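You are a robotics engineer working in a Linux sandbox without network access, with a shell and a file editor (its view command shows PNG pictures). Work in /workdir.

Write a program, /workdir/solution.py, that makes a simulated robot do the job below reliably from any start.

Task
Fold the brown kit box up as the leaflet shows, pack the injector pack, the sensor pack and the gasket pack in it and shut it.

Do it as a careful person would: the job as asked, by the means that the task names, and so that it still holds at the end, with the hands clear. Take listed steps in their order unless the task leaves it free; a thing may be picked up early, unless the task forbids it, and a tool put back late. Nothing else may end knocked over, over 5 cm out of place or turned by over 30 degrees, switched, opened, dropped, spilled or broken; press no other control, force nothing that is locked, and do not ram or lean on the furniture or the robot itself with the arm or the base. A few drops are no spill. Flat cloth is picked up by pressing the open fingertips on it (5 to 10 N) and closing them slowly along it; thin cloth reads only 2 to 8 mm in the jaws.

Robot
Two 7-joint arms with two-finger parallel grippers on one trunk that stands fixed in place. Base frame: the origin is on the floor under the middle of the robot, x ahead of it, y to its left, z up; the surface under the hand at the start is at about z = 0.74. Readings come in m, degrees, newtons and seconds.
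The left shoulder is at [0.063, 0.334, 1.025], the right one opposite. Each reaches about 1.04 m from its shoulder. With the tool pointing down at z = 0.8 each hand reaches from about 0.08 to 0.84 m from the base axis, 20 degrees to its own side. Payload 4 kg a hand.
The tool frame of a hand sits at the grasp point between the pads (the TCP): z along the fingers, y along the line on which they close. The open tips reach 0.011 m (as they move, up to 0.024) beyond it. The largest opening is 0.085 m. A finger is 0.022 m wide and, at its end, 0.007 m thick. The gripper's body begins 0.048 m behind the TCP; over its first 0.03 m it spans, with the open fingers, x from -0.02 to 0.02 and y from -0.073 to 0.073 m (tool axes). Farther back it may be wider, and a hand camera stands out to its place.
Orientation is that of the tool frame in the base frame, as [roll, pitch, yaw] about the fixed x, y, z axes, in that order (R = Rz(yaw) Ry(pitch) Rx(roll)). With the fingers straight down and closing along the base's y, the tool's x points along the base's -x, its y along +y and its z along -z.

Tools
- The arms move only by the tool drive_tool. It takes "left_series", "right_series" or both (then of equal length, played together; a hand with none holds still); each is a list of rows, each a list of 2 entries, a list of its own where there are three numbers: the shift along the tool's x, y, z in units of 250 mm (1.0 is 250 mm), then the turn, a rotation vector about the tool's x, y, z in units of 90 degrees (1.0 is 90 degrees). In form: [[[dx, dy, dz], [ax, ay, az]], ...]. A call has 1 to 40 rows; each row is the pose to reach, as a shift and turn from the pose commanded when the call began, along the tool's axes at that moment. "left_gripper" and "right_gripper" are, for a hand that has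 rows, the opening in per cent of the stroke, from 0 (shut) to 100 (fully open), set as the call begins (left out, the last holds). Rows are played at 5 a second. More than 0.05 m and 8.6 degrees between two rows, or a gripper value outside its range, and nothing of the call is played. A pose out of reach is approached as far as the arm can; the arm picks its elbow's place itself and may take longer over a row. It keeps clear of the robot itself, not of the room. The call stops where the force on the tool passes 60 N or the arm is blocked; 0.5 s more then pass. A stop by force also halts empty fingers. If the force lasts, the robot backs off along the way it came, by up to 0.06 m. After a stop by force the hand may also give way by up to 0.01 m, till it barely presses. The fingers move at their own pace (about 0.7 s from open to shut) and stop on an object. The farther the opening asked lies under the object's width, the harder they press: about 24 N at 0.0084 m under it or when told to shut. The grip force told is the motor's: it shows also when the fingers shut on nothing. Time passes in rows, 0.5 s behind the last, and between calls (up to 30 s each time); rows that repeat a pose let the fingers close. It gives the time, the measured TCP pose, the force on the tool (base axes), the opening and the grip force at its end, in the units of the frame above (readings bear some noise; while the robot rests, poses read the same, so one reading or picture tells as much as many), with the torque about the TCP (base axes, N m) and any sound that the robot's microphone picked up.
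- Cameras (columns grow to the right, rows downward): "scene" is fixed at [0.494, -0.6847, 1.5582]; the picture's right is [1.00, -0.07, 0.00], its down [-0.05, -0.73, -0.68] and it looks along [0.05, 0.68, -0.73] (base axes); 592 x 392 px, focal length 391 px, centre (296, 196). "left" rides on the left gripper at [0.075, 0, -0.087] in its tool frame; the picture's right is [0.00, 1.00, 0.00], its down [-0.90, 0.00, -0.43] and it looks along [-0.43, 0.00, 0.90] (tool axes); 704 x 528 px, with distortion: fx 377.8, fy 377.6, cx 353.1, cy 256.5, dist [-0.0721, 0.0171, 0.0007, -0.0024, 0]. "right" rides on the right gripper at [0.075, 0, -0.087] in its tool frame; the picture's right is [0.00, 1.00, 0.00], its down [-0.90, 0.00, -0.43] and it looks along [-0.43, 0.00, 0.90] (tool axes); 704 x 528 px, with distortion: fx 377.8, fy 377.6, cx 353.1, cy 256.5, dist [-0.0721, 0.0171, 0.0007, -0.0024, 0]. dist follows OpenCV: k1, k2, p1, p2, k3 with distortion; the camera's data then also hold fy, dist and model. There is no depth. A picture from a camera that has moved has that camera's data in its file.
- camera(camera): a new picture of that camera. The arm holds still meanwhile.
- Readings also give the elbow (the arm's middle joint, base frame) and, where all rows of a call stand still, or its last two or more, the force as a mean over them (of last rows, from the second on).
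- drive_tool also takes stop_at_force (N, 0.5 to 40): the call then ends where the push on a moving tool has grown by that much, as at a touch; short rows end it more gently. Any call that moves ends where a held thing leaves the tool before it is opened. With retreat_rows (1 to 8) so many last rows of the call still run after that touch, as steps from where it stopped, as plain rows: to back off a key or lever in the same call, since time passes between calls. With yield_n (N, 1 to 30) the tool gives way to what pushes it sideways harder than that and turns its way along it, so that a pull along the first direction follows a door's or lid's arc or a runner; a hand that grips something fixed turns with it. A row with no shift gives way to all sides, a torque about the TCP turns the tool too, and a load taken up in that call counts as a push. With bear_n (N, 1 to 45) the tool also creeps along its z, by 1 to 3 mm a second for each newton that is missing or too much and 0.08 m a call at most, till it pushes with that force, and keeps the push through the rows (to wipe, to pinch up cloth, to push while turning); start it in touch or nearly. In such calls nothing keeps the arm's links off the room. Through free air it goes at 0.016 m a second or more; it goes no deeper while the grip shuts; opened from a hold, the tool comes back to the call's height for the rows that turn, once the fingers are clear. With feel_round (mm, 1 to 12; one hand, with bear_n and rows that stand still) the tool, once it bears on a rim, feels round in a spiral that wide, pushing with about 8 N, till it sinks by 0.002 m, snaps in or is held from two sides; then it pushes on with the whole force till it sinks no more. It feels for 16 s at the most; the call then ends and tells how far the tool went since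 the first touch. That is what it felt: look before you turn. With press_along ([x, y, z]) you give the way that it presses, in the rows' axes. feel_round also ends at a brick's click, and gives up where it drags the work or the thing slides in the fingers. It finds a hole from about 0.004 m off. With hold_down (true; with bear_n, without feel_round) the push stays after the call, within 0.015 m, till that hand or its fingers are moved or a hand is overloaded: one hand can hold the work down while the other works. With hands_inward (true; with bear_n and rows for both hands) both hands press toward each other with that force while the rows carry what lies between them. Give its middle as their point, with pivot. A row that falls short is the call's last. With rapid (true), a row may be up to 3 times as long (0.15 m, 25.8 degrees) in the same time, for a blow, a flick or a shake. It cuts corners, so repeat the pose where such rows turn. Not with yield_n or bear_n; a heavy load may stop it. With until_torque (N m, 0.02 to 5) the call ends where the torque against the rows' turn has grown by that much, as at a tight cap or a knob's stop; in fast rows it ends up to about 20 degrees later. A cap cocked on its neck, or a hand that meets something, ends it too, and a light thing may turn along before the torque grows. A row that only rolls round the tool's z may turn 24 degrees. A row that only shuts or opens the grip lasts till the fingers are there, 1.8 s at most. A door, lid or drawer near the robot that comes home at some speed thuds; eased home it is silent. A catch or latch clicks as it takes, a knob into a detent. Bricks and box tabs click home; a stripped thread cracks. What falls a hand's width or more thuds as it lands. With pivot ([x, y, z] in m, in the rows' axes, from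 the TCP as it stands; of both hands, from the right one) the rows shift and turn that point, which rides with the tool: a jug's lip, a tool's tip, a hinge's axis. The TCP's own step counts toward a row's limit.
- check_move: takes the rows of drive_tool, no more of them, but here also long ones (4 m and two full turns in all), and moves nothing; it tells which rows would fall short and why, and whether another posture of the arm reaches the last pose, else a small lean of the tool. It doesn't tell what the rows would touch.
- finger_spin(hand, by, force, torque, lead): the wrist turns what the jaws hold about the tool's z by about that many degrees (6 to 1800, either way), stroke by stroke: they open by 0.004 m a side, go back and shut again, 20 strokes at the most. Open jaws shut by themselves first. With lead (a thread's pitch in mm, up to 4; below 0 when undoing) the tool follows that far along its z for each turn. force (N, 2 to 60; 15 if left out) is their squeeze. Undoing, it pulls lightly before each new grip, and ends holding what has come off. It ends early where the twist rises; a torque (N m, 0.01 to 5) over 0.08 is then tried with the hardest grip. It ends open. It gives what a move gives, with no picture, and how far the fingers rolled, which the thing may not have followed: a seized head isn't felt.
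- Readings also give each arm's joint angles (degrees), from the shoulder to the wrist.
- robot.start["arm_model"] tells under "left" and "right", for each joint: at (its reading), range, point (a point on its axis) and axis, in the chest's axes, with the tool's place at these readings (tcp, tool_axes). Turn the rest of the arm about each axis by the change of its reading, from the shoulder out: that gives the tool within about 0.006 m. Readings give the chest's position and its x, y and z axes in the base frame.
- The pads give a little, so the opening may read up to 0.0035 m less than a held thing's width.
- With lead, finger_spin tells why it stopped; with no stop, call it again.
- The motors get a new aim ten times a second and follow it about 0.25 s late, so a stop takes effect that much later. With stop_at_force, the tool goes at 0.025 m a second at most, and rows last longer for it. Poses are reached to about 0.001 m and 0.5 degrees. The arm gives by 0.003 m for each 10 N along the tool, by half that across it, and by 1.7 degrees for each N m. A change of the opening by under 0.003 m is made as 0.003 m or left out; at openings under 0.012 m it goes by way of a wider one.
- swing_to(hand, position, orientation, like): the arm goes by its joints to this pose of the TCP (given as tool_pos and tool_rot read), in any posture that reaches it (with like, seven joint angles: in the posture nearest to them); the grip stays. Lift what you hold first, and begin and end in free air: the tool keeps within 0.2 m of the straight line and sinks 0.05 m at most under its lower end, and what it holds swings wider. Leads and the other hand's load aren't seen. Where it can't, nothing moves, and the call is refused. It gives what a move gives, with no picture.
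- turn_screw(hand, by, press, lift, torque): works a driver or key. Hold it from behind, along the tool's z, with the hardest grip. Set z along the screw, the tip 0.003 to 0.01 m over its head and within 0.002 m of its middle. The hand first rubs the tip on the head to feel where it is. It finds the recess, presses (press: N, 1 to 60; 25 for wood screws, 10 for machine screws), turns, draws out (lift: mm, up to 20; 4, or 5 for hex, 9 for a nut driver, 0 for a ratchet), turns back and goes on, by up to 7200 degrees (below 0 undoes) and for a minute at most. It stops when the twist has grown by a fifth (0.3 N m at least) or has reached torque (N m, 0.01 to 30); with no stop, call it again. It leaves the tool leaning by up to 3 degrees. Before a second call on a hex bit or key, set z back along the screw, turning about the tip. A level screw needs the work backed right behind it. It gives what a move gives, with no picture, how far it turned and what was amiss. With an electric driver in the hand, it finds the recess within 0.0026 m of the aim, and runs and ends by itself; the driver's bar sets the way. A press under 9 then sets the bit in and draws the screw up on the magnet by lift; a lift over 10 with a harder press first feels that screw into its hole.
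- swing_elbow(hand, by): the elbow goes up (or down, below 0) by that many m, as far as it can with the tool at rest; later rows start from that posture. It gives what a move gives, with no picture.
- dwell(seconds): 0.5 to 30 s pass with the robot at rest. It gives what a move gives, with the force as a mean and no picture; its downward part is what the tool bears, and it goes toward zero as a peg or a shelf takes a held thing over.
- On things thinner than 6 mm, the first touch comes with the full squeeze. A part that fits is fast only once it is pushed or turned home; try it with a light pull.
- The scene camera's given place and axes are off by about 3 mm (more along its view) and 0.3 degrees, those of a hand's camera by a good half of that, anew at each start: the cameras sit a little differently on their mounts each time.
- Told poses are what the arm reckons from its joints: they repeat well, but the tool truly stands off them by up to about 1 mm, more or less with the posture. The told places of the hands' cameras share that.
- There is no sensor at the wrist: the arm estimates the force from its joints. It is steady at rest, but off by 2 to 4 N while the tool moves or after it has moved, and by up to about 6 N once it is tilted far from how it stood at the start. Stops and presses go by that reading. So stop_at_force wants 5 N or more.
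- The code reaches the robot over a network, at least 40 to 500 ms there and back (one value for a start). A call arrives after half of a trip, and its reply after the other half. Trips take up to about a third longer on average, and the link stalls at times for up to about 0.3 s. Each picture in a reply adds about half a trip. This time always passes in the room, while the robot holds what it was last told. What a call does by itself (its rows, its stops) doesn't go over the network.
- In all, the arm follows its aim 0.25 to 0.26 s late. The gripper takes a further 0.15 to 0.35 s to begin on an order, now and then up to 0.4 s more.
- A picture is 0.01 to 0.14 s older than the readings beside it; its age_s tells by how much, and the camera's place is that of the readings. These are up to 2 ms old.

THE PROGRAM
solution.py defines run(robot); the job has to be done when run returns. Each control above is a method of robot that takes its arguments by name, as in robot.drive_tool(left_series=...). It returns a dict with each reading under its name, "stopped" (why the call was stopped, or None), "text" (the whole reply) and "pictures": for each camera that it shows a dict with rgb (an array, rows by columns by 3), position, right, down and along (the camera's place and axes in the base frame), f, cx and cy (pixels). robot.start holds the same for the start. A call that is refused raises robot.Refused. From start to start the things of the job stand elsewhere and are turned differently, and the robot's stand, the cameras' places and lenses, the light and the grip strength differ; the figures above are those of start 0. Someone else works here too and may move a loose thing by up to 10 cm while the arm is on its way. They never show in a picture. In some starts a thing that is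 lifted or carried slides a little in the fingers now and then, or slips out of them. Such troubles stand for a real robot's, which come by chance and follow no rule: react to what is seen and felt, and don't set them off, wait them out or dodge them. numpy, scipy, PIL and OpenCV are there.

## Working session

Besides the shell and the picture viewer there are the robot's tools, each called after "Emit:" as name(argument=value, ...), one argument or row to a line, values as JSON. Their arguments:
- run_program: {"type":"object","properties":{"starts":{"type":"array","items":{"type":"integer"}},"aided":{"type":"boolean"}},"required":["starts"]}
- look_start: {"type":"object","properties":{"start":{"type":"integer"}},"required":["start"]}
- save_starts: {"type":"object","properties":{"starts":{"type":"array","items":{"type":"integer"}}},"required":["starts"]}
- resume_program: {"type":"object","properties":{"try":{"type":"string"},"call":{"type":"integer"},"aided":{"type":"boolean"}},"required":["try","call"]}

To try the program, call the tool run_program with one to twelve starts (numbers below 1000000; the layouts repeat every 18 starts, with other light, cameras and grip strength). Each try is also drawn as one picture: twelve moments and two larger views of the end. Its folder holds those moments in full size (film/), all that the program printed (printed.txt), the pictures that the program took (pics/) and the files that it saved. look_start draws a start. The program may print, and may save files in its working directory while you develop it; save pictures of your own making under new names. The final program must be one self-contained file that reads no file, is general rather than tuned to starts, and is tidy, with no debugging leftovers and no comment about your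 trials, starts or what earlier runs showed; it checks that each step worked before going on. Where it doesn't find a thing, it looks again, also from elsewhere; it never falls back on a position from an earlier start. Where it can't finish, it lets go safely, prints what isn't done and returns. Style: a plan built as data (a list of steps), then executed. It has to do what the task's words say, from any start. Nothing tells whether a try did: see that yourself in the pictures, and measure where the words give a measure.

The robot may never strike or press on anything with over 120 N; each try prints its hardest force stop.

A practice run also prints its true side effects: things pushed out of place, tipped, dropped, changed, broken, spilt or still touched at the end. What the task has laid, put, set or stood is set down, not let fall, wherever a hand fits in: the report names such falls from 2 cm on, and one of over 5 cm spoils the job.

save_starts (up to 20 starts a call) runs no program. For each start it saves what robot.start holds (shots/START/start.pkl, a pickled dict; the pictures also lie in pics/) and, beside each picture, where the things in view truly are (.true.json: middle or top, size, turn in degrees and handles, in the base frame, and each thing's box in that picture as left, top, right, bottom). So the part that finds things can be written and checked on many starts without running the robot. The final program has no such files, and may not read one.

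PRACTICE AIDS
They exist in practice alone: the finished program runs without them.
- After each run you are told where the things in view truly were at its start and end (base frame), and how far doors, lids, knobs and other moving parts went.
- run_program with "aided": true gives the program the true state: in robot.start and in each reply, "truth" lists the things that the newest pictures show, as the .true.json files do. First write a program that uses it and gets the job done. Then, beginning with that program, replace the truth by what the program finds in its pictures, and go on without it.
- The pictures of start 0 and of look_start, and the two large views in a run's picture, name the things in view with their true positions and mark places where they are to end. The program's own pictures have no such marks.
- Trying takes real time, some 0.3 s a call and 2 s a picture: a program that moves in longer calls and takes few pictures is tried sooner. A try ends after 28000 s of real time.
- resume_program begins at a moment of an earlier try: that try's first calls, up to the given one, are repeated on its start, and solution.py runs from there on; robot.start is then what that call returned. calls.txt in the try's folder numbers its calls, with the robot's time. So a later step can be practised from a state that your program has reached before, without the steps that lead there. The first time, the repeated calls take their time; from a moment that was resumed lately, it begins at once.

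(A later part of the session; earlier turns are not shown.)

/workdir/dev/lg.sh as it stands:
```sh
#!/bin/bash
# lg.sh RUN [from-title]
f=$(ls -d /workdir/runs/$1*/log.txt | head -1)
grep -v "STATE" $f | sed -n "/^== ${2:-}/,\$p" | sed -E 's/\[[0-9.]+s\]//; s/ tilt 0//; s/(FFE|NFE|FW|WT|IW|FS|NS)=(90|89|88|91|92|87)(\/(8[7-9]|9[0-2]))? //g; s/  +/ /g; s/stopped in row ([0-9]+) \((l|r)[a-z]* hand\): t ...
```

```bash
cd /workdir; cat dev/vision.py; cat dev/fake.py
```

```text
# ---------------------------------------------------------------- the blank

def rectangle(length, half, end=None):
    return [(0, -half), (length, -(end or half)), (length, end or half), (0, half)]


def mirrored(outline, sign):
    return [(x, sign * y) for x, y in outline]


EAR = [(0, 51.5), (39.5, 51.5), (60, 41.5), (60, 3.2), (0, 3.2)]
WING = [(45.8, 56.3), (45.8, 138.3), (0, 157), (0, 7), (9.5, 8.8), (18.5, 13.3), (27.5, 22.3), (36.5, 35.3)]
SIDE_WALL = [(53, -83.5), (53, 83.5), (0, 83.5), (0, -83.5)]

# name: parent, a point of the crease on the parent, the way out from it, the outline, whether its first edge shows flutes.
# The box's x runs to the far side and its y to the front wall.
PANELS = {
    'base': (None, (-101.5, 0), 0, rectangle(203, 86.5), False),
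    'far side': ('base', (203, 0), 0, SIDE_WALL, True),
    'near side': ('base', (0, 0), 180, SIDE_WALL, True),
    'far front ear': ('far side', (0, 83.5), 90, mirrored(EAR, -1), True),
    'far back ear': ('far side', (0, -83.5), -90, EAR, True),
    'near front ear': ('near side', (0, -83.5), -90, EAR, True),
    'near back ear': ('near side', (0, 83.5), 90, mirrored(EAR, -1), True),
    'front wall': ('base', (101.5, 86.5), 90, rectangle(53.1, 103), False),
    'wall top': ('front wall', (53.1, 0), 0, rectangle(6.2, 101), False),
    'inner wall': ('wall top', (6.2, 0), 0, rectangle(52.7, 98.5, 96), False),
    'back wall': ('base', (101.5, -86.5), -90, rectangle(53.2, 103), False),
    'lid': ('back wall', (53.2, 0), 0, rectangle(163.3, 96.5), False),
    'far wing': ('lid', (0, 96.5), 90, mirrored(WING, -1), True),
    'near wing': ('lid', (0, -96.5), -90, WING, True),
    'flap': ('lid', (163.3, 0), 0, rectangle(47, 93, 80), False),
}
HINGES = list(PANELS)[1:]
PLACE = ['x', 'y', 'yaw']


def panel_frames(state):
    """Where each panel is, for a state that holds the box's place and the angle of each crease."""
    frames = {None: flat(*(state[k] for k in PLACE)) @ shift(z=CARD / 2 + state.get('z', 0))}
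    for name, (parent, hinge, outward, _, _) in PANELS.items():
        frames[name] = frames[parent] @ shift(*hinge) @ turn('z', outward) @ turn('y', -state.get(name, 0))
    return frames


def prism(frame, outline, low, high):
    return np.array([(x, y, z, 1) for z in (low, high) for x, y in outline]) @ frame[:3].T


def box_solids(frames):
    return [prism(frames[name], panel[3], -CARD / 2, CARD / 2) for name, panel in PANELS.items()]


# ---------------------------------------------------------------- the packs

Pack = namedtuple('Pack', 'size hue saturation spot')
PACKS = {
    'injector pack': Pack((90, 40, 27), (8, 29), 0.68, (-22, -49.5)),
    'sensor pack': Pack((65, 48, 26), (110, 170), 0.35, (-42, 17)),
    'gasket pack': Pack((75, 52, 20), (41, 65), 0.55, (44, 8)),
}


# ---------------------------------------------------------------- pictures

class View:
    """A picture of a hand's camera, freed of distortion."""
    ZOOM = 2

    def __init__(self, picture, mount=(0, 0, 0)):
        lens = np.array([[picture['f'], 0, picture['cx']], [0, picture.get('fy', picture['f']), picture['cy']], [0, 0, 1]])
        rgb = cv2.undistort(picture['rgb'], lens, np.array(picture.get('dist', np.zeros(5)), float)).astype(np.float32)
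        self.axes = np.array([picture['right'], picture['down'], picture['along']])
        self.eye = np.multiply(picture['position'], 1000) + mount @ self.axes
        self.matrix = lens @ self.axes
        rows, columns = np.indices(rgb.shape[:2])
        across, down = abs(columns - lens[0, 2]) / lens[0, 0], (rows - lens[1, 2]) / lens[1, 1]
        self.clear = (down < 0.115) | (down < 0.5) & (across < 0.29) | (down < 0.3) & (across > 0.62)   # not behind the open fingers
        rays = np.dstack([columns, rows, np.ones_like(rows)]) @ np.linalg.inv(self.matrix).T
        self.ground = self.eye[:2] + rays[..., :2] * ((TABLE - self.eye[2]) / np.minimum(rays[..., 2:], -0.05))
        red, green, blue = cv2.split(rgb)
        self.hsv = cv2.cvtColor(cv2.GaussianBlur(rgb, (0, 0), 0.8) / 255, cv2.COLOR_RGB2HSV)
        self.warmth = (red - blue) / (red + blue + 20)
        self.shade = np.log(red + green + blue + 30)
        self.table = (abs(self.hsv[..., 0] - 207) < 22) & (self.hsv[..., 1] > 0.22) & (self.hsv[..., 2] > 0.15)
        self.card = (abs(self.hsv[..., 0] - 32) < 12) & (abs(self.hsv[..., 1] - 0.45) < 0.2)

    def coloured(self, pack):
        hue, saturation, value = cv2.split(self.hsv)
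        return (hue > pack.hue[0]) & (hue < pack.hue[1]) & (saturation > pack.saturation) & (value > 0.1)

    def pixels(self, points):
        p = (points - self.eye) @ self.matrix.T
        return p[:, :2] / np.maximum(p[:, 2:], 20)

    def weigh(self, evidence):
        """A finer map of how much each pixel speaks for the thing that is looked for, from -1 to 1."""
        return cv2.resize((np.clip(evidence, -1, 1) * self.clear).astype(np.float32), None, fx=self.ZOOM, fy=self.ZOOM)

    def outline(self, evidence, solids, margin=2):
        """The part of the map round these convex solids, and the mask of what they cover in it."""
        hulls = [cv2.convexHull(np.int32(((self.pixels(s) + 0.5) * self.ZOOM - 0.5) * 16)) for s in solids]
        corners = np.vstack(hulls)[:, 0] // 16
        low, high = np.clip([corners.min(0) - margin, corners.max(0) + margin], [[0], [1]], np.subtract(evidence.shape[::-1], [[1], [0]]))
        part = evidence[low[1]:high[1], low[0]:high[0]]
        mask = np.zeros(part.shape, np.uint8)
        for hull in hulls:
            cv2.fillConvexPoly(mask, np.int32(hull - low * 16), 1, cv2.LINE_8, 4)
        return part, mask

    def cover(self, evidence, solids):
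        part, mask = self.outline(evidence, solids)
        return cv2.mean(part, mask)[0] * cv2.countNonZero(mask) / self.ZOOM ** 2

    def contrast(self, evidence, solids):
        """How well the solids' outline follows a border in the map: 1 at best. Also the outline's length."""
        part, mask = self.outline(evidence, solids, 12)
        near, far = np.ones((5, 5), np.uint8), np.ones((15, 15), np.uint8)
        inside = part[(cv2.erode(mask, near) > cv2.erode(mask, far)) & (part != 0)]
        outside = part[(cv2.dilate(mask, far) > cv2.dilate(mask, near)) & (part != 0)]
        return ((inside > 0).mean() - (outside > 0).mean(), inside.size) if inside.size and outside.size else (0.0, 0)

    def ripple(self, a, b):
        """How strongly the flutes of a cut edge show along the line from a to b."""
        x, y = self.pixels(np.linspace(a, b, int(np.linalg.norm(b - a)))).T.astype(np.float32)[:, None]
        wave = np.diff(cv2.remap(self.shade, x, y, cv2.INTER_LINEAR, borderMode=cv2.BORDER_REPLICATE)[0])
        return np.minimum(abs(wave), 0.2).sum()

    def bare(self, x, y, radius):
        """Whether nothing but table shows round this place."""
        near = np.linalg.norm(self.ground - [x, y], axis=2) < radius
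        return near.sum() > 500 and not near[[0, -1]].any() and not near[:, [0, -1]].any() and (self.table & self.clear)[near].mean() > 0.97


def climb(score, state, names, steps):
    """Improves the named entries of a state in ever finer steps."""
    moves = [{name: 0.3 if name == 'yaw' else 1} for name in names]
    if 'back wall' in names and 'lid' in names:
        moves.append({'back wall': 1, 'lid': -1})
    best = score(state)
    for step in steps:
        for _ in range(12):
            before = best
            for move in moves:
                for sign in (1, -1):
                    trial = {**state, **{name: state[name] + sign * step * share for name, share in move.items()}}
                    value = score(trial)
                    if value > best + 0.5:
                        best, state = value, trial
                        break
            if best == before:
                break
    return state


def find_edge(views):
    """How far ahead the blue top of the table begins, or None."""
    bins = np.arange(150, 700, 2.0)
    blue, other = 0, 0
    for view in views:
        x, ahead = view.ground[..., 0], view.clear & (abs(view.ground[..., 1]) < 450)
        blue += np.histogram(x[ahead & view.table], bins)[0]
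        other += np.histogram(x[ahead & ~view.table & ~view.card], bins)[0]
    share = np.convolve(blue, np.ones(8), 'valid') / (np.convolve(blue + other, np.ones(8), 'valid') + 50)
    rise = share[8:] - share[:-8]
    return bins[rise.argmax() + 8] - 2 if rise.max() > 0.5 else None


def card_evidence(view, edge):
    """Brown card against the blue table, or against the floor in front of it."""
    on_table = view.ground[..., 0] > edge + 4
    card, table = (np.median(view.warmth[on_table & view.clear & mask]) if (on_table & view.clear & mask).sum() > 300 else usual
                   for mask, usual in ((view.card, 0.23), (view.table, -0.3)))
    ground = np.where(on_table, table, table + 0.75 * (card - table))
    return view.weigh((2 * view.warmth - card - ground) / (card - ground))


def find_box(views, edge, state, scanned=(), refined=()):
    """Fits the blank to the pictures: its place, and creases that are searched anew or only refined. None if it does not fit."""
    maps = [card_evidence(view, edge) for view in views]

    def score(trial):
        if trial['back wall'] + trial['lid'] > 183:
            return -np.inf
        frames = panel_frames(trial)
        solids = box_solids(frames)
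        rims = [prism(frames[name], panel[3][:2], 0, 0)[:2] for name, panel in PANELS.items()
                if panel[4] and abs(frames[name][2, 2]) < 0.7]
        return sum(view.cover(evidence, solids) + 12 * sum(view.ripple(*rim) for rim in rims) for view, evidence in zip(views, maps))

    if 'lid' not in scanned:
        state = climb(score, state, PLACE, (48, 24, 12, 6, 3, 1.5))
    for _ in range(2):
        if 'lid' in scanned:
            lids = [{**state, 'back wall': back, 'lid': lid} for back in range(0, 91, 9) for lid in range(0, 100, 9)]
            state = climb(score, max([state] + lids, key=score), PLACE, (48, 24, 12, 6, 3))
        for name in scanned:
            angles = np.arange(-50 if name.endswith('ear') else 0, 126, 2.0)
            state = max([state] + [{**state, name: a} for a in angles], key=score)
        state = climb(score, state, PLACE + [*dict.fromkeys([*scanned, *refined])], (3, 1.5, 0.7, 0.3))
    fits = np.array([view.contrast(evidence, box_solids(panel_frames(state))) for view, evidence in zip(views, maps)])
    state['fit'] = fits[:, 0] @ fits[:, 1] / (fits[:, 1].sum() + 500)
    return state if state['fit'] > 0.6 else None


def find_pack(views, edge, pack):
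    """The frame of a pack on the table or in the box, or None. A patch of its colour tells where to fit its shape."""
    length, width, height = pack.size
    outline = [(x * length / 2, y * width / 2) for x in (-1, 1) for y in (-1, 1)]
    found = []
    for view in views:
        own = view.coloured(pack) & view.clear & (view.ground[..., 0] > edge - 20)
        count, labels, stats, _ = cv2.connectedComponentsWithStats(np.uint8(own))
        seeds = [i for i in np.argsort(-stats[:, cv2.CC_STAT_AREA])[1:4] if stats[i, cv2.CC_STAT_AREA] > 40]
        if not seeds:
            continue
        other = np.any([view.coloured(p) for p in PACKS.values() if p is not pack], axis=0)
        card = cv2.morphologyEx(np.uint8(view.card), cv2.MORPH_OPEN, np.ones((7, 7), np.uint8)) > 0   # a blurred orange rim looks like card
        evidence = view.weigh(np.where(own, 1, np.where(view.table | card | other, -1, 0.8)))

        def solid(s):
            return [prism(flat(s['x'], s['y'], s['turn']), outline, 0, height)]

        def score(s):
            return view.cover(evidence, solid(s))

        for seed in seeds:
            spot = view.ground[labels == seed].mean(0)
            x, y = spot + (view.eye[:2] - spot) * height / (view.eye[2] - TABLE)
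            names = ['x', 'y', 'turn']
            rough = max((climb(score, {'x': x, 'y': y, 'turn': a}, names, (14, 7)) for a in range(0, 180, 45)), key=score)
            state = climb(score, rough, names, (3, 1.5, 0.7, 0.3))
            area = cv2.contourArea(cv2.convexHull(np.float32(view.pixels(solid(state)[0]))))
            if view.contrast(evidence, solid(state))[0] > 0.35:
                found.append((score(state) / area, flat(*state.values())))
    fit, frame = max(found, key=lambda f: f[0], default=(0, None))
    return frame if fit > 0.6 else None
"""Dry run: poses only, with the arm's kinematics, for reach and for plain errors."""
import sys,inspect,pickle,json,glob
exec(''.join(open(f'/workdir/dev/{n}.py').read() for n in ('base','vision','steps','plan')))
exec(open('/workdir/dev/kin.py').read())
np.set_printoptions(precision=0,suppress=True,linewidth=200)
EDGES=json.load(open('/workdir/dev/edges.json')) if glob.glob('/workdir/dev/edges.json') else {}
class R:
    class Refused(Exception): pass
    def __init__(s,n):
        s.start=dict(pickle.load(open(f'/workdir/shots/{n}/start.pkl','rb'))); s.now=dict(s.start); s.t=0; s.step=''; s.bad={}
        s.P={h:Arms(s).pose(h) for h in HANDS}; s.g={h:85. for h in HANDS}; s.calls=0
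    def reply(s):
        r=dict(stopped=None,text='',time=s.t); s.calls+=1; s.t+=.4
        for h in HANDS:
            r[h+'_tool_pos']=s.P[h][:3,3]/1000; r[h+'_tool_rot']=Rotation.from_matrix(s.P[h][:3,:3]).as_euler('xyz',degrees=True)
            names=[f.function for f in inspect.stack(0)[:8]]; g=s.g[h]
            if g==0: g=3 if 'turn_ears' in names else 9 if ('take_front' in names or 'roll_front' in names) else 0
            elif 'pick' in names or 'pack' in names or 'set_aside' in names: g=g+5
            r[h+'_finger_gap']=g/1000; r[h+'_joint angles']=POSTURE
        return r
    def check(s,h,p):
        d=np.linalg.norm(arm_span(h,p))
        if not 250<d<730:
            names=[f.function for f in inspect.stack(0) if f.function not in('check','drive_tool','move','go','carry_out','run','<module>')]
            k=(s.step,h,'/'.join(names[:2])); s.bad[k]=max(s.bad.get(k,490),d,key=lambda x:abs(x-490))
    def drive_tool(s,**k):
        n=0
        for h in HANDS:
            if h+'_gripper' in k: s.g[h]=k[h+'_gripper']*.85; assert 0<=k[h+'_gripper']<=100
            rows=k.get(h+'_series')
            if rows:
                assert len(rows)<=40; last=p0=s.P[h]; n=len(rows)
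                for d,a in rows:
                    m=shift(*np.multiply(d,250)); m[:3,:3]=Rotation.from_rotvec(np.multiply(a,np.pi/2)).as_matrix(); p=p0@m
                    dd,aa=apart(last,p); assert dd<=50 and aa<=8.6,(dd,aa); last=p; s.check(h,p)
                s.P[h]=last
        s.t+=n*.2+.5
        return s.reply()
    def swing_to(s,hand,position,orientation,like):
        m=shift(*np.multiply(position,1000)); m[:3,:3]=Rotation.from_euler('xyz',orientation,degrees=True).as_matrix(); s.P[hand]=m; s.check(hand,m); s.t+=8; return s.reply()
    def dwell(s,seconds): s.t+=seconds; return s.reply()
class V:
    def bare(s,x,y,r): return all(np.linalg.norm(f[:2,3]-(x,y))>r+45 for f in W['packs'].values())
Arms.view=lambda s,h:V()
W={}
def find_edge(v): return W['edge']
def find_box(v,e,st,a=(),b=()): return dict(st,fit=1)
def find_pack(v,e,p): return W['packs'][[n for n in PACKS if PACKS[n] is p][0]]
def _search(s): s.state.update(W['box']); return True
Job.search=_search; PLAN=[p for p in PLAN if p.action is not Job.calibrate]
_put=Job.put
def put(s,hand,name,pose,room):
    _put(s,hand,name,pose,room); W['packs'][name]=flat(pose[0,3],pose[1,3],0); W['log'].append(f'{name[:3]}>{pose[:2,3]}')
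Job.put=put
_co=Job.carry_out
def co(s,step): s.arms.robot.step=step.title; _co(s,step)
Job.carry_out=co
for n in map(int,sys.argv[1:] or range(18)):
    T={}
    for f in glob.glob(f'/workdir/shots/{n}/pics/*.true.json'):
        d=json.load(open(f)); T.update({t['name']:t for t in (d if isinstance(d,list) else d['things'])})
    c=T['brown kit box']; W.update(log=[],edge=EDGES[str(n)],box=dict(x=c['centre'][0]*1000,y=c['centre'][1]*1000,yaw=c['yaw']%360-180),packs={k:flat(T[k]['centre'][0]*1000,T[k]['centre'][1]*1000,T[k]['yaw']) for k in PACKS})
    r=R(n); print('---',n,'edge',W['edge']); run(r); print(f'   t={r.t:.0f} calls={r.calls}',*W['log'])
    for k,v in r.bad.items(): print('    ',*k,round(v))
```

```bash
cd /workdir; dev/lg.sh 036_start12 "true the cameras" | head -90; sed -n '/== fold the near side/,$p' runs/036_start12*/joints.txt | head -70
```

```text
== true the cameras #9 t=22 edge=404.0
 fit #12 t=24 0.94 at (220,131,-4.0) err (-0.4,-0.4,0.0) 
 fit #12 t=24 0.93 at (224,132,-3.9) err (4.4,0.7,0.1) 
 fit #15 t=28 0.92 at (220,132,-3.9) err (-0.4,0.8,0.1) 
 fit #15 t=28 0.95 at (220,128,-3.9) err (-0.1,-3.0,0.1) 
 [623.6 131.7 -0.5 -1.9 4.2 0.5 2.4 4.7] [1.3] #15 t=28 box [-1.4 -0.1] -0.1 l[-1 0 0]g85.2 r[ 1 0 -1]g85.2
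 fit #18 t=32 0.94 at (220,131,-4.0) err (-0.1,0.4,0.0) 
== fold the far side up #18 t=32 edge=404.0
 fit #23 t=42 0.92 at (140,120,-1.1) err (0.5,-0.6,-0.1) 
 fit #28 t=51 0.92 at (50,121,0.4) err (0.9,0.1,0.4) 
 set #30 t=60 FS=35 box [-2.9 0.9] 1.6 l[7 1 0]g0.0 r[-3 -5 22]g86.9
 folded #35 t=70 FBE=-47 FFE=-46 FS=152 box [-2.9 0.9] 0.6 l[ 7 0 12]g0.0 r[-4 -5 22]g87.1
 ! #36 held-left r10
 fit #40 t=78 0.92 at (50,120,1.3) err (0.5,0.4,0.3) FFE=-21/-21 FBE=-21/-22 
== crease the far wing #40 t=78 edge=402.0
 set #42 t=89 FBE=-22 FWG=42 box [ 2.5 -1.5] -1.3 l[-4 -2 25]g86.4 r[ 6 -5 3]g0.0
 folded #44 t=96 FBE=-22 FWG=168 box [ 2.5 -1.5] -1.3 l[-4 -2 25]g86.4 r[ 0 -2 3]g0.0
 fit #48 t=103 0.92 at (52,120,0.2) err (0.5,0.1,0.2) FFE=-21/-21 FBE=-21/-22 FWG=97/96 
== fold the near side up #48 t=103 edge=402.0
 fit #53 t=112 0.92 at (121,95,0.4) err (1.2,0.3,0.4) FFE=-21/-21 FBE=-21/-22 FWG=97/96 
 set #54 t=118 FBE=-22 FFE=-21 box [-1.2 -0.3] -0.4 l[-6 3 20]g0.0 r[-2 -2 2]g0.0
 folded #58 t=130 FFE=-21 NBE=-58 NFE=-58 NS=155 box [4.8 0.7] 1.6 l[ 1 0 16]g0.0 r[-6 -4 9]g0.0
 fit #62 t=137 0.95 at (124,96,2.1) err (0.2,0.3,0.1) FFE=-21/-21 FBE=-21/-22 NFE=-30/-29 NBE=-30/-29 FWG=97/96 
== crease the near wing #62 t=137 edge=404.0
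 set #63 t=145 FBE=-22 FFE=-21 FWG=96 NBE=-29 box [-0.2 -0.3] -0.1 l[-3 0 13]g0.0 r[ 2 -1 0]g0.0
 folded #65 t=154 FBE=-22 FFE=-21 FWG=96 NBE=-29 NWG=166 box [ 2.8 -0.4] 0.9 l[ 2 -3 11]g0.0 r[-1 -2 4]g0.0
 ! #70 right hand out of reach, approached as far as the arm can: row 1 (row 1: joint 6, 7 at its end (1 is at the shoulder); short by 0.029 m and 1.0 degrees)
>> crease the near wing: a pose was out of reach
 ! #72 right hand out of reach, approached as far as the arm can: row 1 (row 1: joint 6, 7 at its end (1 is at the shoulder); short by 0.008 m and 0.0 degrees)
 ! #74 right hand out of reach, approached as far as the arm can: row 1 (row 1: joint 6, 7 at its end (1 is at the shoulder); short by 0.008 m and 0.0 degrees)
 ! #76 right hand out of reach, approached as far as the arm can: row 1 (row 1: joint 6, 7 at its end (1 is at the shoulder); short by 0.008 m and 0.0 degrees)
 ! #80 right hand out of reach, approached as far as the arm can: row 1 (row 1: joint 6, 7 at its end (1 is at the shoulder); short by 0.029 m and 0.0 degrees)
>> crease the near wing: a pose was out of reach
 ! #82 right hand out of reach, approached as far as the arm can: row 1 (row 1: joint 6, 7 at its end (1 is at the shoulder); short by 0.008 m and 0.0 degrees)
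 ! #84 right hand out of reach, approached as far as the arm can: row 1 (row 1: joint 6, 7 at its end (1 is at the shoulder); short by 0.008 m and 0.0 degrees)
 ! #86 right hand out of reach, approached as far as the arm can: row 1 (row 1: joint 6, 7 at its end (1 is at the shoulder); short by 0.008 m and 0.0 degrees)
 ! #90 right hand out of reach, approached as far as the arm can: row 1 (row 1: joint 6, 7 at its end (1 is at the shoulder); short by 0.029 m and 0.0 degrees)
>> crease the near wing: a pose was out of reach
 ! #92 right hand out of reach, approached as far as the arm can: row 1 (row 1: joint 6, 7 at its end (1 is at the shoulder); short by 0.008 m and 0.0 degrees)
 ! #94 right hand out of reach, approached as far as the arm can: row 1 (row 1: joint 6, 7 at its end (1 is at the shoulder); short by 0.008 m and 0.0 degrees)
 ! #96 right hand out of reach, approached as far as the arm can: row 1 (row 1: joint 6, 7 at its end (1 is at the shoulder); short by 0.008 m and 0.0 degrees)
 ! #100 right hand out of reach, approached as far as the arm can: row 1 (row 1: joint 6, 7 at its end (1 is at the shoulder); short by 0.029 m and 0.0 degrees)
>> crease the near wing: a pose was out of reach
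 ! #102 right hand out of reach, approached as far as the arm can: row 1 (row 1: joint 6, 7 at its end (1 is at the shoulder); short by 0.008 m and 0.0 degrees)
 ! #104 right hand out of reach, approached as far as the arm can: row 1 (row 1: joint 6, 7 at its end (1 is at the shoulder); short by 0.008 m and 0.0 degrees)
 ! #106 right hand out of reach, approached as far as the arm can: row 1 (row 1: joint 6, 7 at its end (1 is at the shoulder); short by 0.008 m and 0.0 degrees)
 ! #108 right hand out of reach, approached as far as the arm can: row 1 (row 1: joint 6, 7 at its end (1 is at the shoulder); short by 0.008 m and 0.0 degrees)
 ! #110 right hand out of reach, approached as far as the arm can: row 1 (row 1: joint 6, 7 at its end (1 is at the shoulder); short by 0.008 m and 0.0 degrees)
 ! #112 right hand out of reach, approached as far as the arm can: row 1 (row 1: joint 6, 7 at its end (1 is at the shoulder); short by 0.008 m and 0.0 degrees)
>> Stopped (crease the near wing). Not done: crease the near wing; turn two ears in; turn the other ears in; crease the tuck flap; fold the front wall up; roll the inner wall in; take the front as locked; start
== fold the near side up
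49 drive [  7  40 -14 110  -1  27 -17] [  0  46 -33 107  27  31 -46]
50 drive [  9  46 -14  93   1  39 -18] [ -5  50 -35  94  25  41 -37]
51 drive [  6  26 -11  73   5  81 -16] [ 17  41 -36  54  23  91 -46]
54 drive [-12  53 -23  97 -20  41   9] [  89   52   43  131   42  -32 -107]
55 drive [-12  53 -23  97 -20  41   9] [  71   45   36  119   67  -24 -117]
56 drive [-12  53 -23  97 -20  40   9] [  70   45   36  119   66  -24 -116]
57 drive [-12  53 -23  97 -20  40   9] [  70   46   36  119   66  -25 -116]
58 dwell [-12  53 -23  97 -20  40   9] [  70   46   36  118   66  -25 -116]
59 drive [-12  44 -23  95 -20  51   4] [  47   26   -8  122   73    8 -119]
60 drive [  6  27 -11  73   5  81 -17] [ 19  40 -31  54  19  90 -43]
== crease the near wing
63 drive [ 13  60 -23  76 -17  41 -15] [  84   53   54  143   56  -30 -103]
64 drive [ 12  60 -23  76 -17  40 -15] [  62   48   51  115  120  -38 -152]
65 dwell [ 12  60 -23  76 -17  40 -15] [  62   48   51  115  120  -38 -152]
66 drive [ 13  52 -22  75 -18  50 -20] [  88   33   70  129  128  -30 -160]
67 drive [  6  27 -11  72   5  82 -17] [  59   63  106   56  105 -118 -175]
70 drive [  6  27 -11  67   5  86 -16] [  59   63  106   56  105 -118 -175]
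71 drive [  6  27 -11  67   5  86 -16] [  59   63  106   56  105 -118 -175]
72 drive [  6  27 -11  65   5  89 -16] [  60   62  107   56  106 -118 -176]
73 drive [  6  27 -11  65   5  89 -16] [  60   62  107   56  106 -118 -176]
74 drive [  7  27 -11  62   5  92 -16] [  59   62  107   55  106 -118 -175]
75 drive [  7  27 -11  62   5  92 -16] [  59   62  107   55  106 -118 -175]
76 drive [  7  27 -11  60   5  94 -16] [  59   60  106   54  107 -118 -176]
77 drive [  6  27 -11  72   5  81 -16] [  60   63  107   56  105 -117 -175]
80 drive [  6  26 -11  68   5  86 -16] [  60   63  107   56  105 -117 -175]
81 drive [  6  26 -11  68   5  86 -16] [  60   63  107   56  105 -117 -175]
82 drive [  6  26 -11  66   5  88 -16] [  59   62  107   55  105 -118 -176]
83 drive [  6  26 -11  66   5  88 -16] [  59   62  107   55  105 -118 -176]
84 drive [  6  26 -11  63   5  91 -16] [  59   62  107   54  106 -118 -176]
85 drive [  6  26 -11  63   5  91 -16] [  59   62  107   54  106 -118 -176]
86 drive [  7  26 -11  60   5  94 -16] [  60   60  106   55  107 -118 -175]
87 drive [  6  27 -10  72   5  81 -16] [  59   63  106   56  105 -118 -176]
90 drive [  6  26 -10  68   4  86 -16] [  59   63  106   56  105 -118 -176]
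91 drive [  6  26 -10  68   4  86 -16] [  59   63  106   56  105 -118 -176]
92 drive [  6  26 -10  65   4  89 -16] [  60   62  107   56  106 -118 -175]
93 drive [  6  26 -10  65   4  89 -16] [  60   62  107   55  106 -118 -175]
94 drive [  6  26 -10  63   4  91 -16] [  59   62  107   55  106 -118 -175]
95 drive [  6  26 -10  63   4  91 -16] [  59   62  107   55  106 -118 -175]
96 drive [  7  26 -10  60   4  94 -16] [  59   60  105   55  107 -118 -176]
97 drive [  6  27 -10  72   5  81 -16] [  59   63  106   56  105 -118 -175]
100 drive [  7  26 -10  68   5  86 -16] [  59   63  106   56  105 -118 -175]
101 drive [  7  26 -10  68   5  86 -16] [  59   63  106   56  105 -118 -175]
102 drive [  7  26 -10  65   5  88 -16] [  60   62  107   56  106 -117 -175]
103 drive [  7  26 -10  65   5  88 -16] [  60   62  107   56  106 -117 -175]
104 drive [  7  26 -10  63   5  91 -16] [  59   62  107   55  106 -118 -175]
105 drive [  7  26 -10  63   5  91 -16] [  59   62  107   55  106 -118 -175]
106 drive [  7  26 -10  60   5  94 -16] [  59   60  105   54  107 -118 -176]
107 drive [  7  26 -10  60   5  94 -16] [  59   60  105   54  107 -118 -176]
108 drive [  7  27 -10  57   5  96 -16] [  60   60  106   54  107 -118 -175]
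109 drive [  7  27 -10  57   5  96 -16] [  60   60  106   54  107 -118 -175]
110 drive [  8  27 -10  54   5  99 -16] [  59   59  106   54  108 -118 -175]
111 drive [  8  27 -10  54   5  99 -16] [  59   59  106   54  108 -118 -175]
112 drive [  8  27 -10  51   5 102 -16] [  59   58  104   53  109 -118 -176]
```

```bash
cd /workdir; dev/lg.sh 036_start4 "turn two ears" | head -70; sed -n '/== fold the near side/,$p' runs/036_start4*/joints.txt | head -150
```

```text
== turn two ears in #103 t=236 edge=304.0
 packs inj [614.2 442.5] e[ 2.2 2.5 -0.5]
 packs inj [613.8 439.8] e[ 1.8 -0.2 0. ]
 ! #115 stopped in row 1 (left hand): the force on the tool changed by as much as was asked; the commanded pose now lies on the row's line, as far along as the tool got
>> turn two ears in: stopped in row 1 (left hand): the force on the tool changed by as much as was asked; the commanded pose now lies on the row's line, as far along as the tool got
 fit #121 t=270 0.94 at (124,148,1.8) err (1.8,0.4,-0.2) NS=93 FFE=-22/-23 FBE=-23/-24 NFE=-37/-36 NBE=-37/-36 FWG=96/95 NWG=96 
 packs inj [306.2 112.3] e[-336.8 -388.7 -85.2]
 packs inj [646.3 501.5] e[3.3 0.5 0. ]
 packs inj [645.1 500.1] e[ 2.1 -0.9 0.2]
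 held #134 t=301 FFE=-23 FWG=95 NFE=-36 NWG=97 box [-1.8 -0.3] 0.2 l[1 0 3]g39.2 r[ 1 1 -1]g85.2
 down #137 t=306 FFE=-23 FWG=95 NFE=-36 NWG=97 box [-1.8 -0.3] 0.2 l[2 2 0]g39.2 r[ 0 1 -1]g85.2
 fit #141 t=313 0.94 at (124,148,1.8) err (1.8,0.4,-0.2) NS=93 FFE=-23/-23 FBE=-24/-24 NFE=-37/-36 NBE=-37/-36 FWG=96/95 NWG=96 
 shut #144 t=323 FBE=-24 FWG=95 NBE=-36 NFE=-37 NS=93 box [-0.8 0.7] 0.2 l[0 0 3]g2.8 r[-1 1 -1]g2.8
 folded #146 t=332 FBE=153 FFE=-23 FWG=95 NBE=-36 NFE=150 box [ 1.2 -1.4] -1.8 l[2 7 6]g3.6 r[-4 -5 0]g3.2
 fit #151 t=341 0.90 at (126,148,2.2) err (1.5,0.1,0.2) FFE=-23/-23 FBE=90/88 NBE=-37/-36 FWG=95/95 NWG=96 
== turn the other ears in #151 t=341 edge=304.0
 shut #154 t=352 FFE=-23 NBE=-38 NWG=97 box [-0.5 -1. ] -0.2 l[0 1 1]g2.8 r[-1 1 0]g2.8
 folded #156 t=362 FBE=88 FFE=152 NBE=151 NWG=97 box [ 0.5 -0.1] 1.8 l[-3 6 0]g3.2 r[ 1 -6 5]g3.2
 fit #161 t=370 0.92 at (128,148,2.6) err (1.0,0.1,0.6) NS=93 FBE=89/88 NBE=90/87 FWG=95/95 NWG=96 
== crease the tuck flap #161 t=370 edge=304.0
 fit #166 t=384 0.90 at (60,69,-0.9) err (1.5,0.0,0.1) NS=93 FBE=90/88 NBE=90/87 FWG=95/95 NWG=97 
 set #167 t=393 FBE=88 FWG=95 NBE=87 NWG=97 box [-1.5 -0. ] -0.1 l[-2 2 15]g0.0 r[0 0 0]g0.0
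 folded #169 t=401 FBE=88 FWG=95 F=103 NBE=87 NWG=97 box [0.5 0. ] -0.1 l[ 0 3 15]g0.0 r[-1 -3 -1]g0.0
 fit #173 t=409 0.89 at (61,69,-0.7) err (2.0,-0.3,0.3) NS=93 FBE=90/88 NBE=90/87 FWG=95/95 NWG=97 F=61 
== fold the front wall up #173 t=409 edge=304.0
 fit #178 t=420 0.88 at (55,70,-0.1) err (2.0,-0.7,-0.1) FBE=92/88 NBE=91/87 FWG=96/95 NWG=97 F=63 
 set #179 t=427 FBE=88 NBE=87 box [-2. 0.7] 0.1 l[-1 -1 2]g0.0 r[-5 -4 19]g0.0
 folded #181 t=437 FBE=88 IW=43 NBE=87 WT=98 box [-1. 1.7] 0.1 l[ 1 -4 10]g0.0 r[-4 -4 18]g0.0
 fit #185 t=444 0.92 at (55,70,-0.1) err (1.0,-0.7,-0.1) FBE=92/88 NBE=91/87 FW=50/51 WT=56/56 IW=23/22 FWG=95/95 NWG=97 F=63 
== roll the inner wall in #185 t=444 edge=304.0
 set #186 t=451 FBE=88 FW=51 IW=24 NBE=87 WT=65 box [-2. -0.3] 0.1 l[ 0 -3 3]g46.4 r[-4 -2 16]g0.0
 down #187 t=454 FBE=88 IW=29 NBE=87 WT=83 box [-1. -0.3] 0.1 l[0 4 7]g46.8 r[-4 -2 16]g0.0
 ! #188 held-left l4
 ! #190 held-left l4
 ! #191 held-left l1
 24 #192 t=463 FBE=88 IW=55 NBE=87 WT=96 box [-1. -0.3] 0.1 l[2 1 1]g34.4 r[-2 -5 18]g0.0
 shut #194 t=466 FBE=88 IW=108 NBE=87 WT=68 box [-1. 0.7] 0.1 l[-1 13 12]g13.2 r[-2 -5 17]g0.0
 rock #195 t=468 FBE=88 IW=112 NBE=87 WT=68 box [-1. 1.7] 0.1 l[ 1 -4 1]g11.6 r[-1 -2 16]g0.0
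 rock #196 t=470 FBE=88 IW=103 NBE=87 WT=78 box [-1. 1.7] 0.1 tilt 1 l[2 8 2]g10.0 r[-1 -2 17]g0.0
 open #199 t=477 FBE=88 IW=101 NBE=87 WT=78 box [-1. 1.7] 0.1 l[ 0 0 -2]g24.0 r[-1 0 -1]g0.0
 ! #200 heard: click, click
 fit #203 t=488 0.92 at (55,72,0.3) err (1.0,-0.2,0.3) FFE=118/90 FBE=90/88 NBE=90/87 FWG=95/95 NWG=97 F=61 
== take the front as locked #203 t=488 edge=304.0
== start the back wall #203 t=488 edge=304.0
 fit #211 t=504 0.93 at (55,110,-0.1) err (1.4,0.6,-0.1) FBE=90/88 NBE=90/87 FWG=95/95 NWG=98 F=61 
 ! #212 right hand out of reach, approached as far as the arm can: row 10 (row 10: joint 7 at its end (1 is at the shoulder); short by 0.022 m and 0.0 degrees)
>> start the back wall: a pose was out of reach
 fit #218 t=523 0.93 at (56,110,-0.1) err (1.7,0.6,-0.1) FBE=90/88 NBE=90/87 FWG=95/95 NWG=97 F=61 
 ! #219 right hand out of reach, approached as far as the arm can: row 10 (row 10: joint 7 at its end (1 is at the shoulder); short by 0.02 m and 0.0 degrees)
>> start the back wall: a pose was out of reach
 fit #225 t=542 0.93 at (56,110,-0.1) err (2.0,0.6,-0.1) FBE=90/88 NBE=89/87 FWG=95/95 NWG=97 F=60 
 ! #226 right hand out of reach, approached as far as the arm can: row 10 (row 10: joint 7 at its end (1 is at the shoulder); short by 0.02 m and 0.0 degrees)
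>> start the back wall: a pose was out of reach
 fit #232 t=560 0.93 at (56,110,-0.1) err (1.7,0.9,-0.1) FBE=90/88 NBE=89/87 FWG=95/95 NWG=97 F=60 
 folded #234 t=574 BW=52 FBE=88 L=4 NBE=88 NWG=97 box [-0.7 -0.9] 1.1 l[-3 0 29]g0.0 r[-5 -1 -3]g0.0
 fit #240 t=588 0.92 at (56,109,0.7) err (1.5,0.1,-0.3) FBE=90/88 NBE=91/87 BW=13 FWG=95/95 NWG=96/97 F=60/57 
== fold the back wall up #240 t=588 edge=304.0
 fit #248 t=602 0.93 at (130,71,0.0) err (2.3,0.4,0.0) FBE=89/88 NBE=89/87 BW=12 FWG=95/95 NWG=96/97 F=59/57 
 packs inj [311.6 35.8] e[-223.4 -503.2 -90. ]
 packs inj [538.3 539.9] e[ 3.3 0.9 -0.6]
 packs inj [537.8 538.4] e[ 2.8 -0.6 0. ]
 held #261 t=629 BW=14 FWG=95 F=57 L=-2 NWG=97 box [-2.3 -0.4] 0.0 l[1 0 3]g39.2 r[-1 1 0]g85.2
 down #264 t=634 BW=14 FWG=95 F=57 L=-2 NWG=97 box [-2.3 -0.4] 0.0 l[2 1 4]g39.2 r[-2 1 -1]g85.2
 fit #268 t=640 0.93 at (130,71,0.0) err (1.9,0.4,0.0) FBE=89/88 NBE=89/87 BW=12 FWG=96/95 NWG=96/97 F=59/57 
 packs inj [ 302. -132.3] e[-310. -573.3 84.2]
 up #273 t=658 BW=87 FBE=89 FWG=95 L=6 NBE=90 NWG=97 box [-1.9 1.6] 0.0 l[1 2 1]g9.6 r[ 1 -1 -1]g0.0
 firm #273 t=658 BW=87 FBE=89 FWG=95 L=6 NBE=90 NWG=97 box [-1.9 1.6] 0.0 l[1 2 1]g9.6 r[ 1 -1 -1]g0.0
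 fit #280 t=671 0.93 at (130,73,-0.1) err (2.2,0.2,-0.1) FBE=90/88 NBE=90 BW=34/34 FWG=96/95 NWG=98/97 F=57/57 
 packs inj [ 280.2 -109.4] e[-331.8 -550.4 71.5]
== pack the injector pack #280 t=671 edge=304.0
== fold the near side up
63 drive [  1  36 -28 128  26  16 -49] [ 18  35 -15 126  -1  15 -28]
64 drive [-10  42 -34 115  27  28 -40] [ 18  40 -13 109   0  28 -27]
65 drive [-27  17 -47  92  13  76 -22] [ 36  31 -12  66   6  84 -47]
68 drive [-33  54 -43 115   7  30  -7] [ 94  47  22 128  -8 -16 -71]
69 drive [-33  54 -43 115   7  30  -7] [ 74  40  15 121   3  -8 -63]
70 drive [-33  54 -43 115   7  30  -7] [ 73  40  15 121   3  -8 -63]
71 drive [-33  54 -43 115   7  30  -7] [ 72  41  15 121   3  -9 -63]
72 dwell [-33  54 -43 115   7  30  -7] [ 72  41  14 120   4  -9 -63]
73 drive [-37  44 -49 113   2  42  -9] [ 92  28  28 123  -3   6 -63]
74 drive [-27  17 -46  92  13  76 -22] [ 51  30  15  67  -8  84 -36]
== crease the near wing
77 drive [-36   0 -44  85   3  70  -9] [ 35  -2  25  87   5  71 -11]
80 drive [  3  26 -50 122  29  44  18] [21 14 37 93 -9 76 17]
82 drive [-33   0 -41  86   3  70  -9] [ 36  -2  26  87   6  70 -11]
85 drive [-11  51 -21  62  18  70 -76] [20 14 35 93 -8 76 17]
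87 drive [-11  56 -20  68  19  60 -76] [20 14 35 93 -8 76 17]
88 drive [-11  58 -19  68  19  57 -76] [20 14 35 93 -8 76 17]
89 drive [-11  58 -19  68  19  57 -76] [20 14 35 93 -8 76 17]
90 drive [-11  57 -19  68  18  58 -76] [20 14 35 93 -8 76 17]
91 drive [-29  56 -35  78  35  57 -13] [20 14 35 93 -8 76 17]
92 drive [-29  57 -35  79  35  55 -14] [20 14 35 93 -8 76 17]
93 drive [-31  51 -38  76  32  64 -11] [20 14 35 93 -8 76 17]
94 drive [-29  19 -50  92  15  76 -23] [ 56  31  25  66 -13  85 -33]
97 drive [ -4  59 -44 101  13  25 -37] [ 95  44  31 143   0 -10 -72]
98 drive [ -4  59 -44 101  13  24 -37] [ 49  35   7 123   6  16 -48]
99 dwell [ -4  59 -44 101  13  24 -37] [ 50  35   7 123   6  16 -48]
100 drive [ -6  50 -49 100   8  35 -38] [ 88  18  35 132  11  22 -64]
101 drive [-30  19 -51  92  15  77 -24] [ 55  31  24  66 -12  85 -33]
== turn two ears in
104 drive [-41   0 -50  85   4  70  -9] [ 44  -3  32  87   6  70 -12]
107 drive [  3  27 -52 122  31  45  16] [ 28  15  46  93 -11  76  20]
109 drive [-38   0 -46  85   3  70  -8] [ 46  -3  35  88   7  70 -12]
112 drive [-29  49 -36  74  29  66  -8] [ 29  15  47  94 -12  76  20]
114 drive [-29  54 -34  78  32  57 -11] [ 29  15  47  94 -12  76  20]
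115 drive [-28  55 -32  79  33  55 -12] [ 29  15  47  94 -12  76  20]
116 drive [-28  55 -33  78  33  56 -12] [ 29  15  47  94 -12  76  20]
117 drive [-29  50 -35  75  29  64  -9] [ 28  13  47  82 -10  88  18]
118 drive [-28  42 -38  61  24  84  -4] [ 28  13  47  82 -10  88  18]
119 drive [-27  18 -46  92  13  76 -21] [ 61  32  34  67 -18  85 -29]
122 drive [-36   0 -44  85   3  70  -8] [ 56  -3  44  88   8  71 -12]
125 drive [  3  26 -50 121  28  44  18] [ 35  17  56  94 -15  77  24]
127 drive [-33   0 -41  85   3  70  -8] [ 58  -4  46  88   8  71 -13]
130 drive [-30  54 -31  61  26  72   5] [ 36  18  58  94 -15  77  25]
132 drive [-30  59 -31  66  29  63   3] [ 36  18  58  94 -15  77  25]
133 drive [-30  60 -30  67  29  60   2] [ 36  18  58  94 -15  77  25]
134 drive [-30  60 -30  67  29  60   2] [ 36  18  58  94 -15  77  25]
135 drive [-30  59 -30  67  29  61   2] [ 36  18  58  94 -15  77  25]
136 drive [-41  51 -29  88  29  50   1] [ 36  18  58  94 -15  77  25]
137 drive [-40  52 -29  88  30  48   0] [ 36  18  58  94 -15  77  25]
138 drive [-42  45 -32  86  26  58   4] [ 36  18  58  94 -15  77  25]
139 drive [-25  17 -43  92  11  76 -20] [ 68  35  49  68 -26  88 -23]
142 drive [   3   21  -15  135    8   28 -153] [ 44  53  17  65 -15  64  88]
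143 drive [   4   25  -14  137   12   22 -156] [ 44  55  17  66 -17  62  89]
144 drive [   5   25  -13  137   12   22 -157] [ 44  55  17  66 -17  62  89]
145 drive [-18  47 -63 126  58  48 -22] [ 64  65  54  62 -50  76 -78]
146 dwell [-18  47 -63 126  58  48 -22] [ 64  65  54  62 -50  76 -79]
147 drive [-18  40 -50 125  46  40 -66] [ 62  58  44  72 -40  66 -14]
148 drive [-24  34 -58 121  36  48 -58] [ 62  54  45  70 -37  72 -16]
149 drive [-40  27 -71  91  25  80 -34] [ 69  36  52  67 -27  89 -22]
== turn the other ears in
152 drive [-30  66 -76  94  65  76  54] [  95   56   74  105  -59   71 -126]
153 drive [-30  68 -75  95  67  74  52] [  95   59   72  106  -62   69 -124]
154 drive [-30  68 -75  95  67  74  52] [  95   58   72  106  -62   69 -124]
155 drive [ -10   48  -40   98   38   50 -114] [ 72  47  30  90 -29  53  35]
156 dwell [ -10   48  -40   98   38   50 -114] [ 72  47  30  91 -29  52  35]
157 drive [-21  52 -56 104  52  55 -60] [ 77  50  45  93 -42  58 -14]
158 drive [-24  48 -61 101  46  61 -56] [ 78  45  48  90 -38  64 -17]
159 drive [-41  31 -78  91  30  83 -39] [ 69  37  55  67 -29  90 -21]
== crease the tuck flap
162 drive [-21  50 -52 116  53  36 -66] [ 50  45  37 108 -54  44  24]
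163 drive [ -3  44 -49 123  54  30 -84] [ 45  34  35 132 -62  33  42]
164 drive [-38  26 -85  99  26  80 -52] [ 83  23  61  90 -20  80 -20]
167 drive [  20   50  -33  111    8    4 -135] [-21  53  26 137 -67  54 112]
168 drive [  20   50  -32  111    8    4 -135] [ 10  34  26 137 -68  42  75]
169 dwell [  20   50  -32  111    8    4 -135] [ 10  34  26 137 -68  42  75]
170 drive [  15   41  -39  109    8   16 -139] [-11  32  30 135 -53  62  85]
171 drive [-37  27 -85  98  26  80 -53] [ 81  23  60  89 -20  80 -20]
== fold the front wall up
174 drive [ -6  47 -50 121  56  30 -82] [ 39  35  27 129 -59  29  37]
175 drive [ -6  45 -51 123  56  30 -84] [ 41  33  28 130 -57  29  35]
176 drive [-37  26 -86  99  26  80 -53] [ 78  20  53  89 -17  79 -24]
179 drive [-82  82 -66 136  64  39 -31] [ 64  49  42 122 -97  54 -40]
180 drive [ -1  43 -54 125  56  41 -92] [ 64  49  42 122 -97  54 -40]
181 dwell [ -1  43 -54 125  56  41 -92] [ 64  49  42 122 -97  54 -40]
182 drive [-40  39 -87 125  38  46 -68] [ 68  37  47 120 -81  52 -56]
183 drive [-38  31 -92  99  31  83 -58] [ 76  20  50  89 -16  78 -25]
== roll the inner wall in
186 drive [-70  94 -76 127  55  37 -32] [ 64  47  43 122 -91  50 -45]
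187 drive [-14  46 -60 125  60  38 -86] [ 64  47  43 122 -91  50 -45]
188 drive [-12  46 -58 125  61  38 -87] [ 64  47  43 122 -91  50 -45]
189 drive [-12  47 -57 125  61  38 -87] [ 64  47  43 121 -90  50 -46]
190 drive [ -7  47 -55 124  61  41 -89] [ 64  47  43 121 -90  50 -46]
191 drive [ -7  47 -54 124  61  40 -90] [ 64  47  43 122 -90  50 -44]
192 drive [ -7  47 -54 124  62  40 -90] [ 64  47  43 122 -90  50 -45]
193 drive [ -2  47 -52 122  60  45 -91] [ 64  47  43 122 -90  50 -45]
194 drive [ -3  47 -52 122  60  44 -91] [ 64  47  43 122 -90  50 -45]
195 drive [-10  47 -54 126  63  37 -89] [ 64  47  43 122 -91  50 -45]
196 drive [ -3  47 -52 123  60  44 -90] [ 64  47  43 122 -91  50 -45]
197 drive [ -5  47 -52 124  61  41 -90] [ 64  47  43 122 -91  50 -45]
198 dwell [ -5  46 -52 124  61  41 -90] [ 64  47  43 122 -91  50 -45]
199 drive [-12  41 -62 121  50  49 -81] [ 69  34  49 119 -71  50 -64]
200 drive [   0   28  -40  120   28   41 -149] [ 69  34  49 119 -71  51 -64]
201 drive [-38  26 -86  99  27  80 -53] [ 75  20  48  89 -15  78 -25]
== take the front as locked
== start the back wall
204 drive [-10  40 -59 122  49  46 -80] [ 75  20  48  89 -15  78 -26]
205 drive [ -6  43 -53 123  55  42 -85] [ 75  20  48  89 -15  78 -26]
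206 drive [ -6  43 -53 123  55  42 -85] [ 75  20  48  89 -15  78 -26]
207 drive [-13  42 -54 126  56  40 -81] [ 75  20  48  89 -15  78 -26]
208 drive [-22  36 -66 122  44  50 -71] [ 75  20  48  89 -15  78 -26]
209 drive [-47  26 -89 101  26  79 -47] [ 76  23  48  84 -17  80 -28]
212 drive [-29  33 -60 119   8  37 -99] [  56   45  -36  140   93   49 -175]
213 drive [-29  33 -60 119   8  37 -99] [  56   45  -36  140   93   49 -175]
214 drive [-41  28 -70 113   3  51 -94] [  56   32  -43  138   72   50 -160]
215 drive [-45  24 -73 109   0  57 -93] [  28    1  -60  121   30   61 -104]
216 drive [-47  26 -90 101  27  80 -48] [ 11  28 -54  82  23  81 -65]
219 drive [ -30   33  -62  120   11   37 -101] [  54   46  -39  140   92   52 -175]
220 drive [ -30   34  -62  120   11   37 -101] [  54   46  -39  140   92   52 -175]
221 drive [-42  28 -72 114   5  50 -96] [  54   34  -47  138   72   52 -161]
222 drive [-46  26 -76 109   3  57 -95] [  19    2  -70  121   31   62 -105]
223 drive [-46  29 -91 100  29  82 -50] [  8  31 -61  82  27  83 -68]
226 drive [ -30   34  -63  119   12   38 -103] [  50   49  -46  140   92   58 -175]
227 drive [ -30   34  -63  119   12   38 -103] [  50   49  -46  140   92   58 -175]
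228 drive [-42  30 -73 113   7  51 -97] [  50   37  -54  138   74   57 -163]
229 drive [-46  27 -76 109   4  58 -96] [   7   10  -90  121   39   68 -115]
230 drive [-46  30 -93 100  30  82 -52] [  3  41 -81  81  41  91 -80]
233 drive [ -12   48  -40  131   11    0 -115] [  36   89  -85  140   96  111 -175]
234 drive [ -12   48  -40  131   11    0 -115] [  30   68  -84  131   86   94 -159]
235 drive [ -25   36  -57  127    7   18 -119] [  31   60  -89  136   76   92 -164]
236 drive [-46  31 -95 101  32  83 -54] [   8   64 -113   82   65  115 -100]
239 drive [-47  29 -98  92  29  92 -51] [   7   52 -105   72   56  112  -91]
240 swing [-46  29 -98  92  29  92 -51] [-20  -1 -28  86   4  70  -9]
== fold the back wall up
241 drive [-19  43 -65 124  54  50 -81] [-20  -1 -28  86   4  70  -9]
242 drive [-16  46 -59 126  60  45 -86] [-20  -1 -28  86   4  70  -9]
243 drive [-16  46 -59 126  60  45 -86] [-20  -1 -28  86   4  70  -9]
244 drive [-11  52 -58 110  57  53 -76] [-20  -1 -28  86   4  70  -9]
245 drive [-15  46 -66 107  49  61 -71] [-20  -1 -28  86   4  70  -9]
246 drive [-27  36 -80  87  35  86 -53] [ 13  28 -37  75  17  82 -49]
249 drive [ -62   24 -104   85   39   81  -39] [-20  -1 -29  86   3  70  -8]
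252 drive [  3  51 -78 111  56  68 -14] [-25  14 -22  92   6  75   2]
254 drive [ -63   23 -104   85   38   80  -38] [-19  -1 -27  86   3  70  -9]
257 drive [-58  61 -74  83  59  79 -18] [-24  14 -21  92   5  75   2]
259 drive [-57  66 -69  88  64  72 -22] [-24  14 -21  92   5  75   2]
260 drive [-56  68 -67  88  66  70 -23] [-24  14 -21  92   5  75   2]
261 drive [-56  68 -67  88  66  70 -23] [-24  14 -21  92   5  75   2]
262 drive [-57  68 -69  88  66  71 -23] [-24  14 -21  92   5  75   2]
263 drive [-40  70 -67  78  64  73 -29] [-24  14 -21  92   5  75   2]
264 drive [-40  70 -66  78  64  72 -29] [-24  14 -21  92   5  75   2]
```

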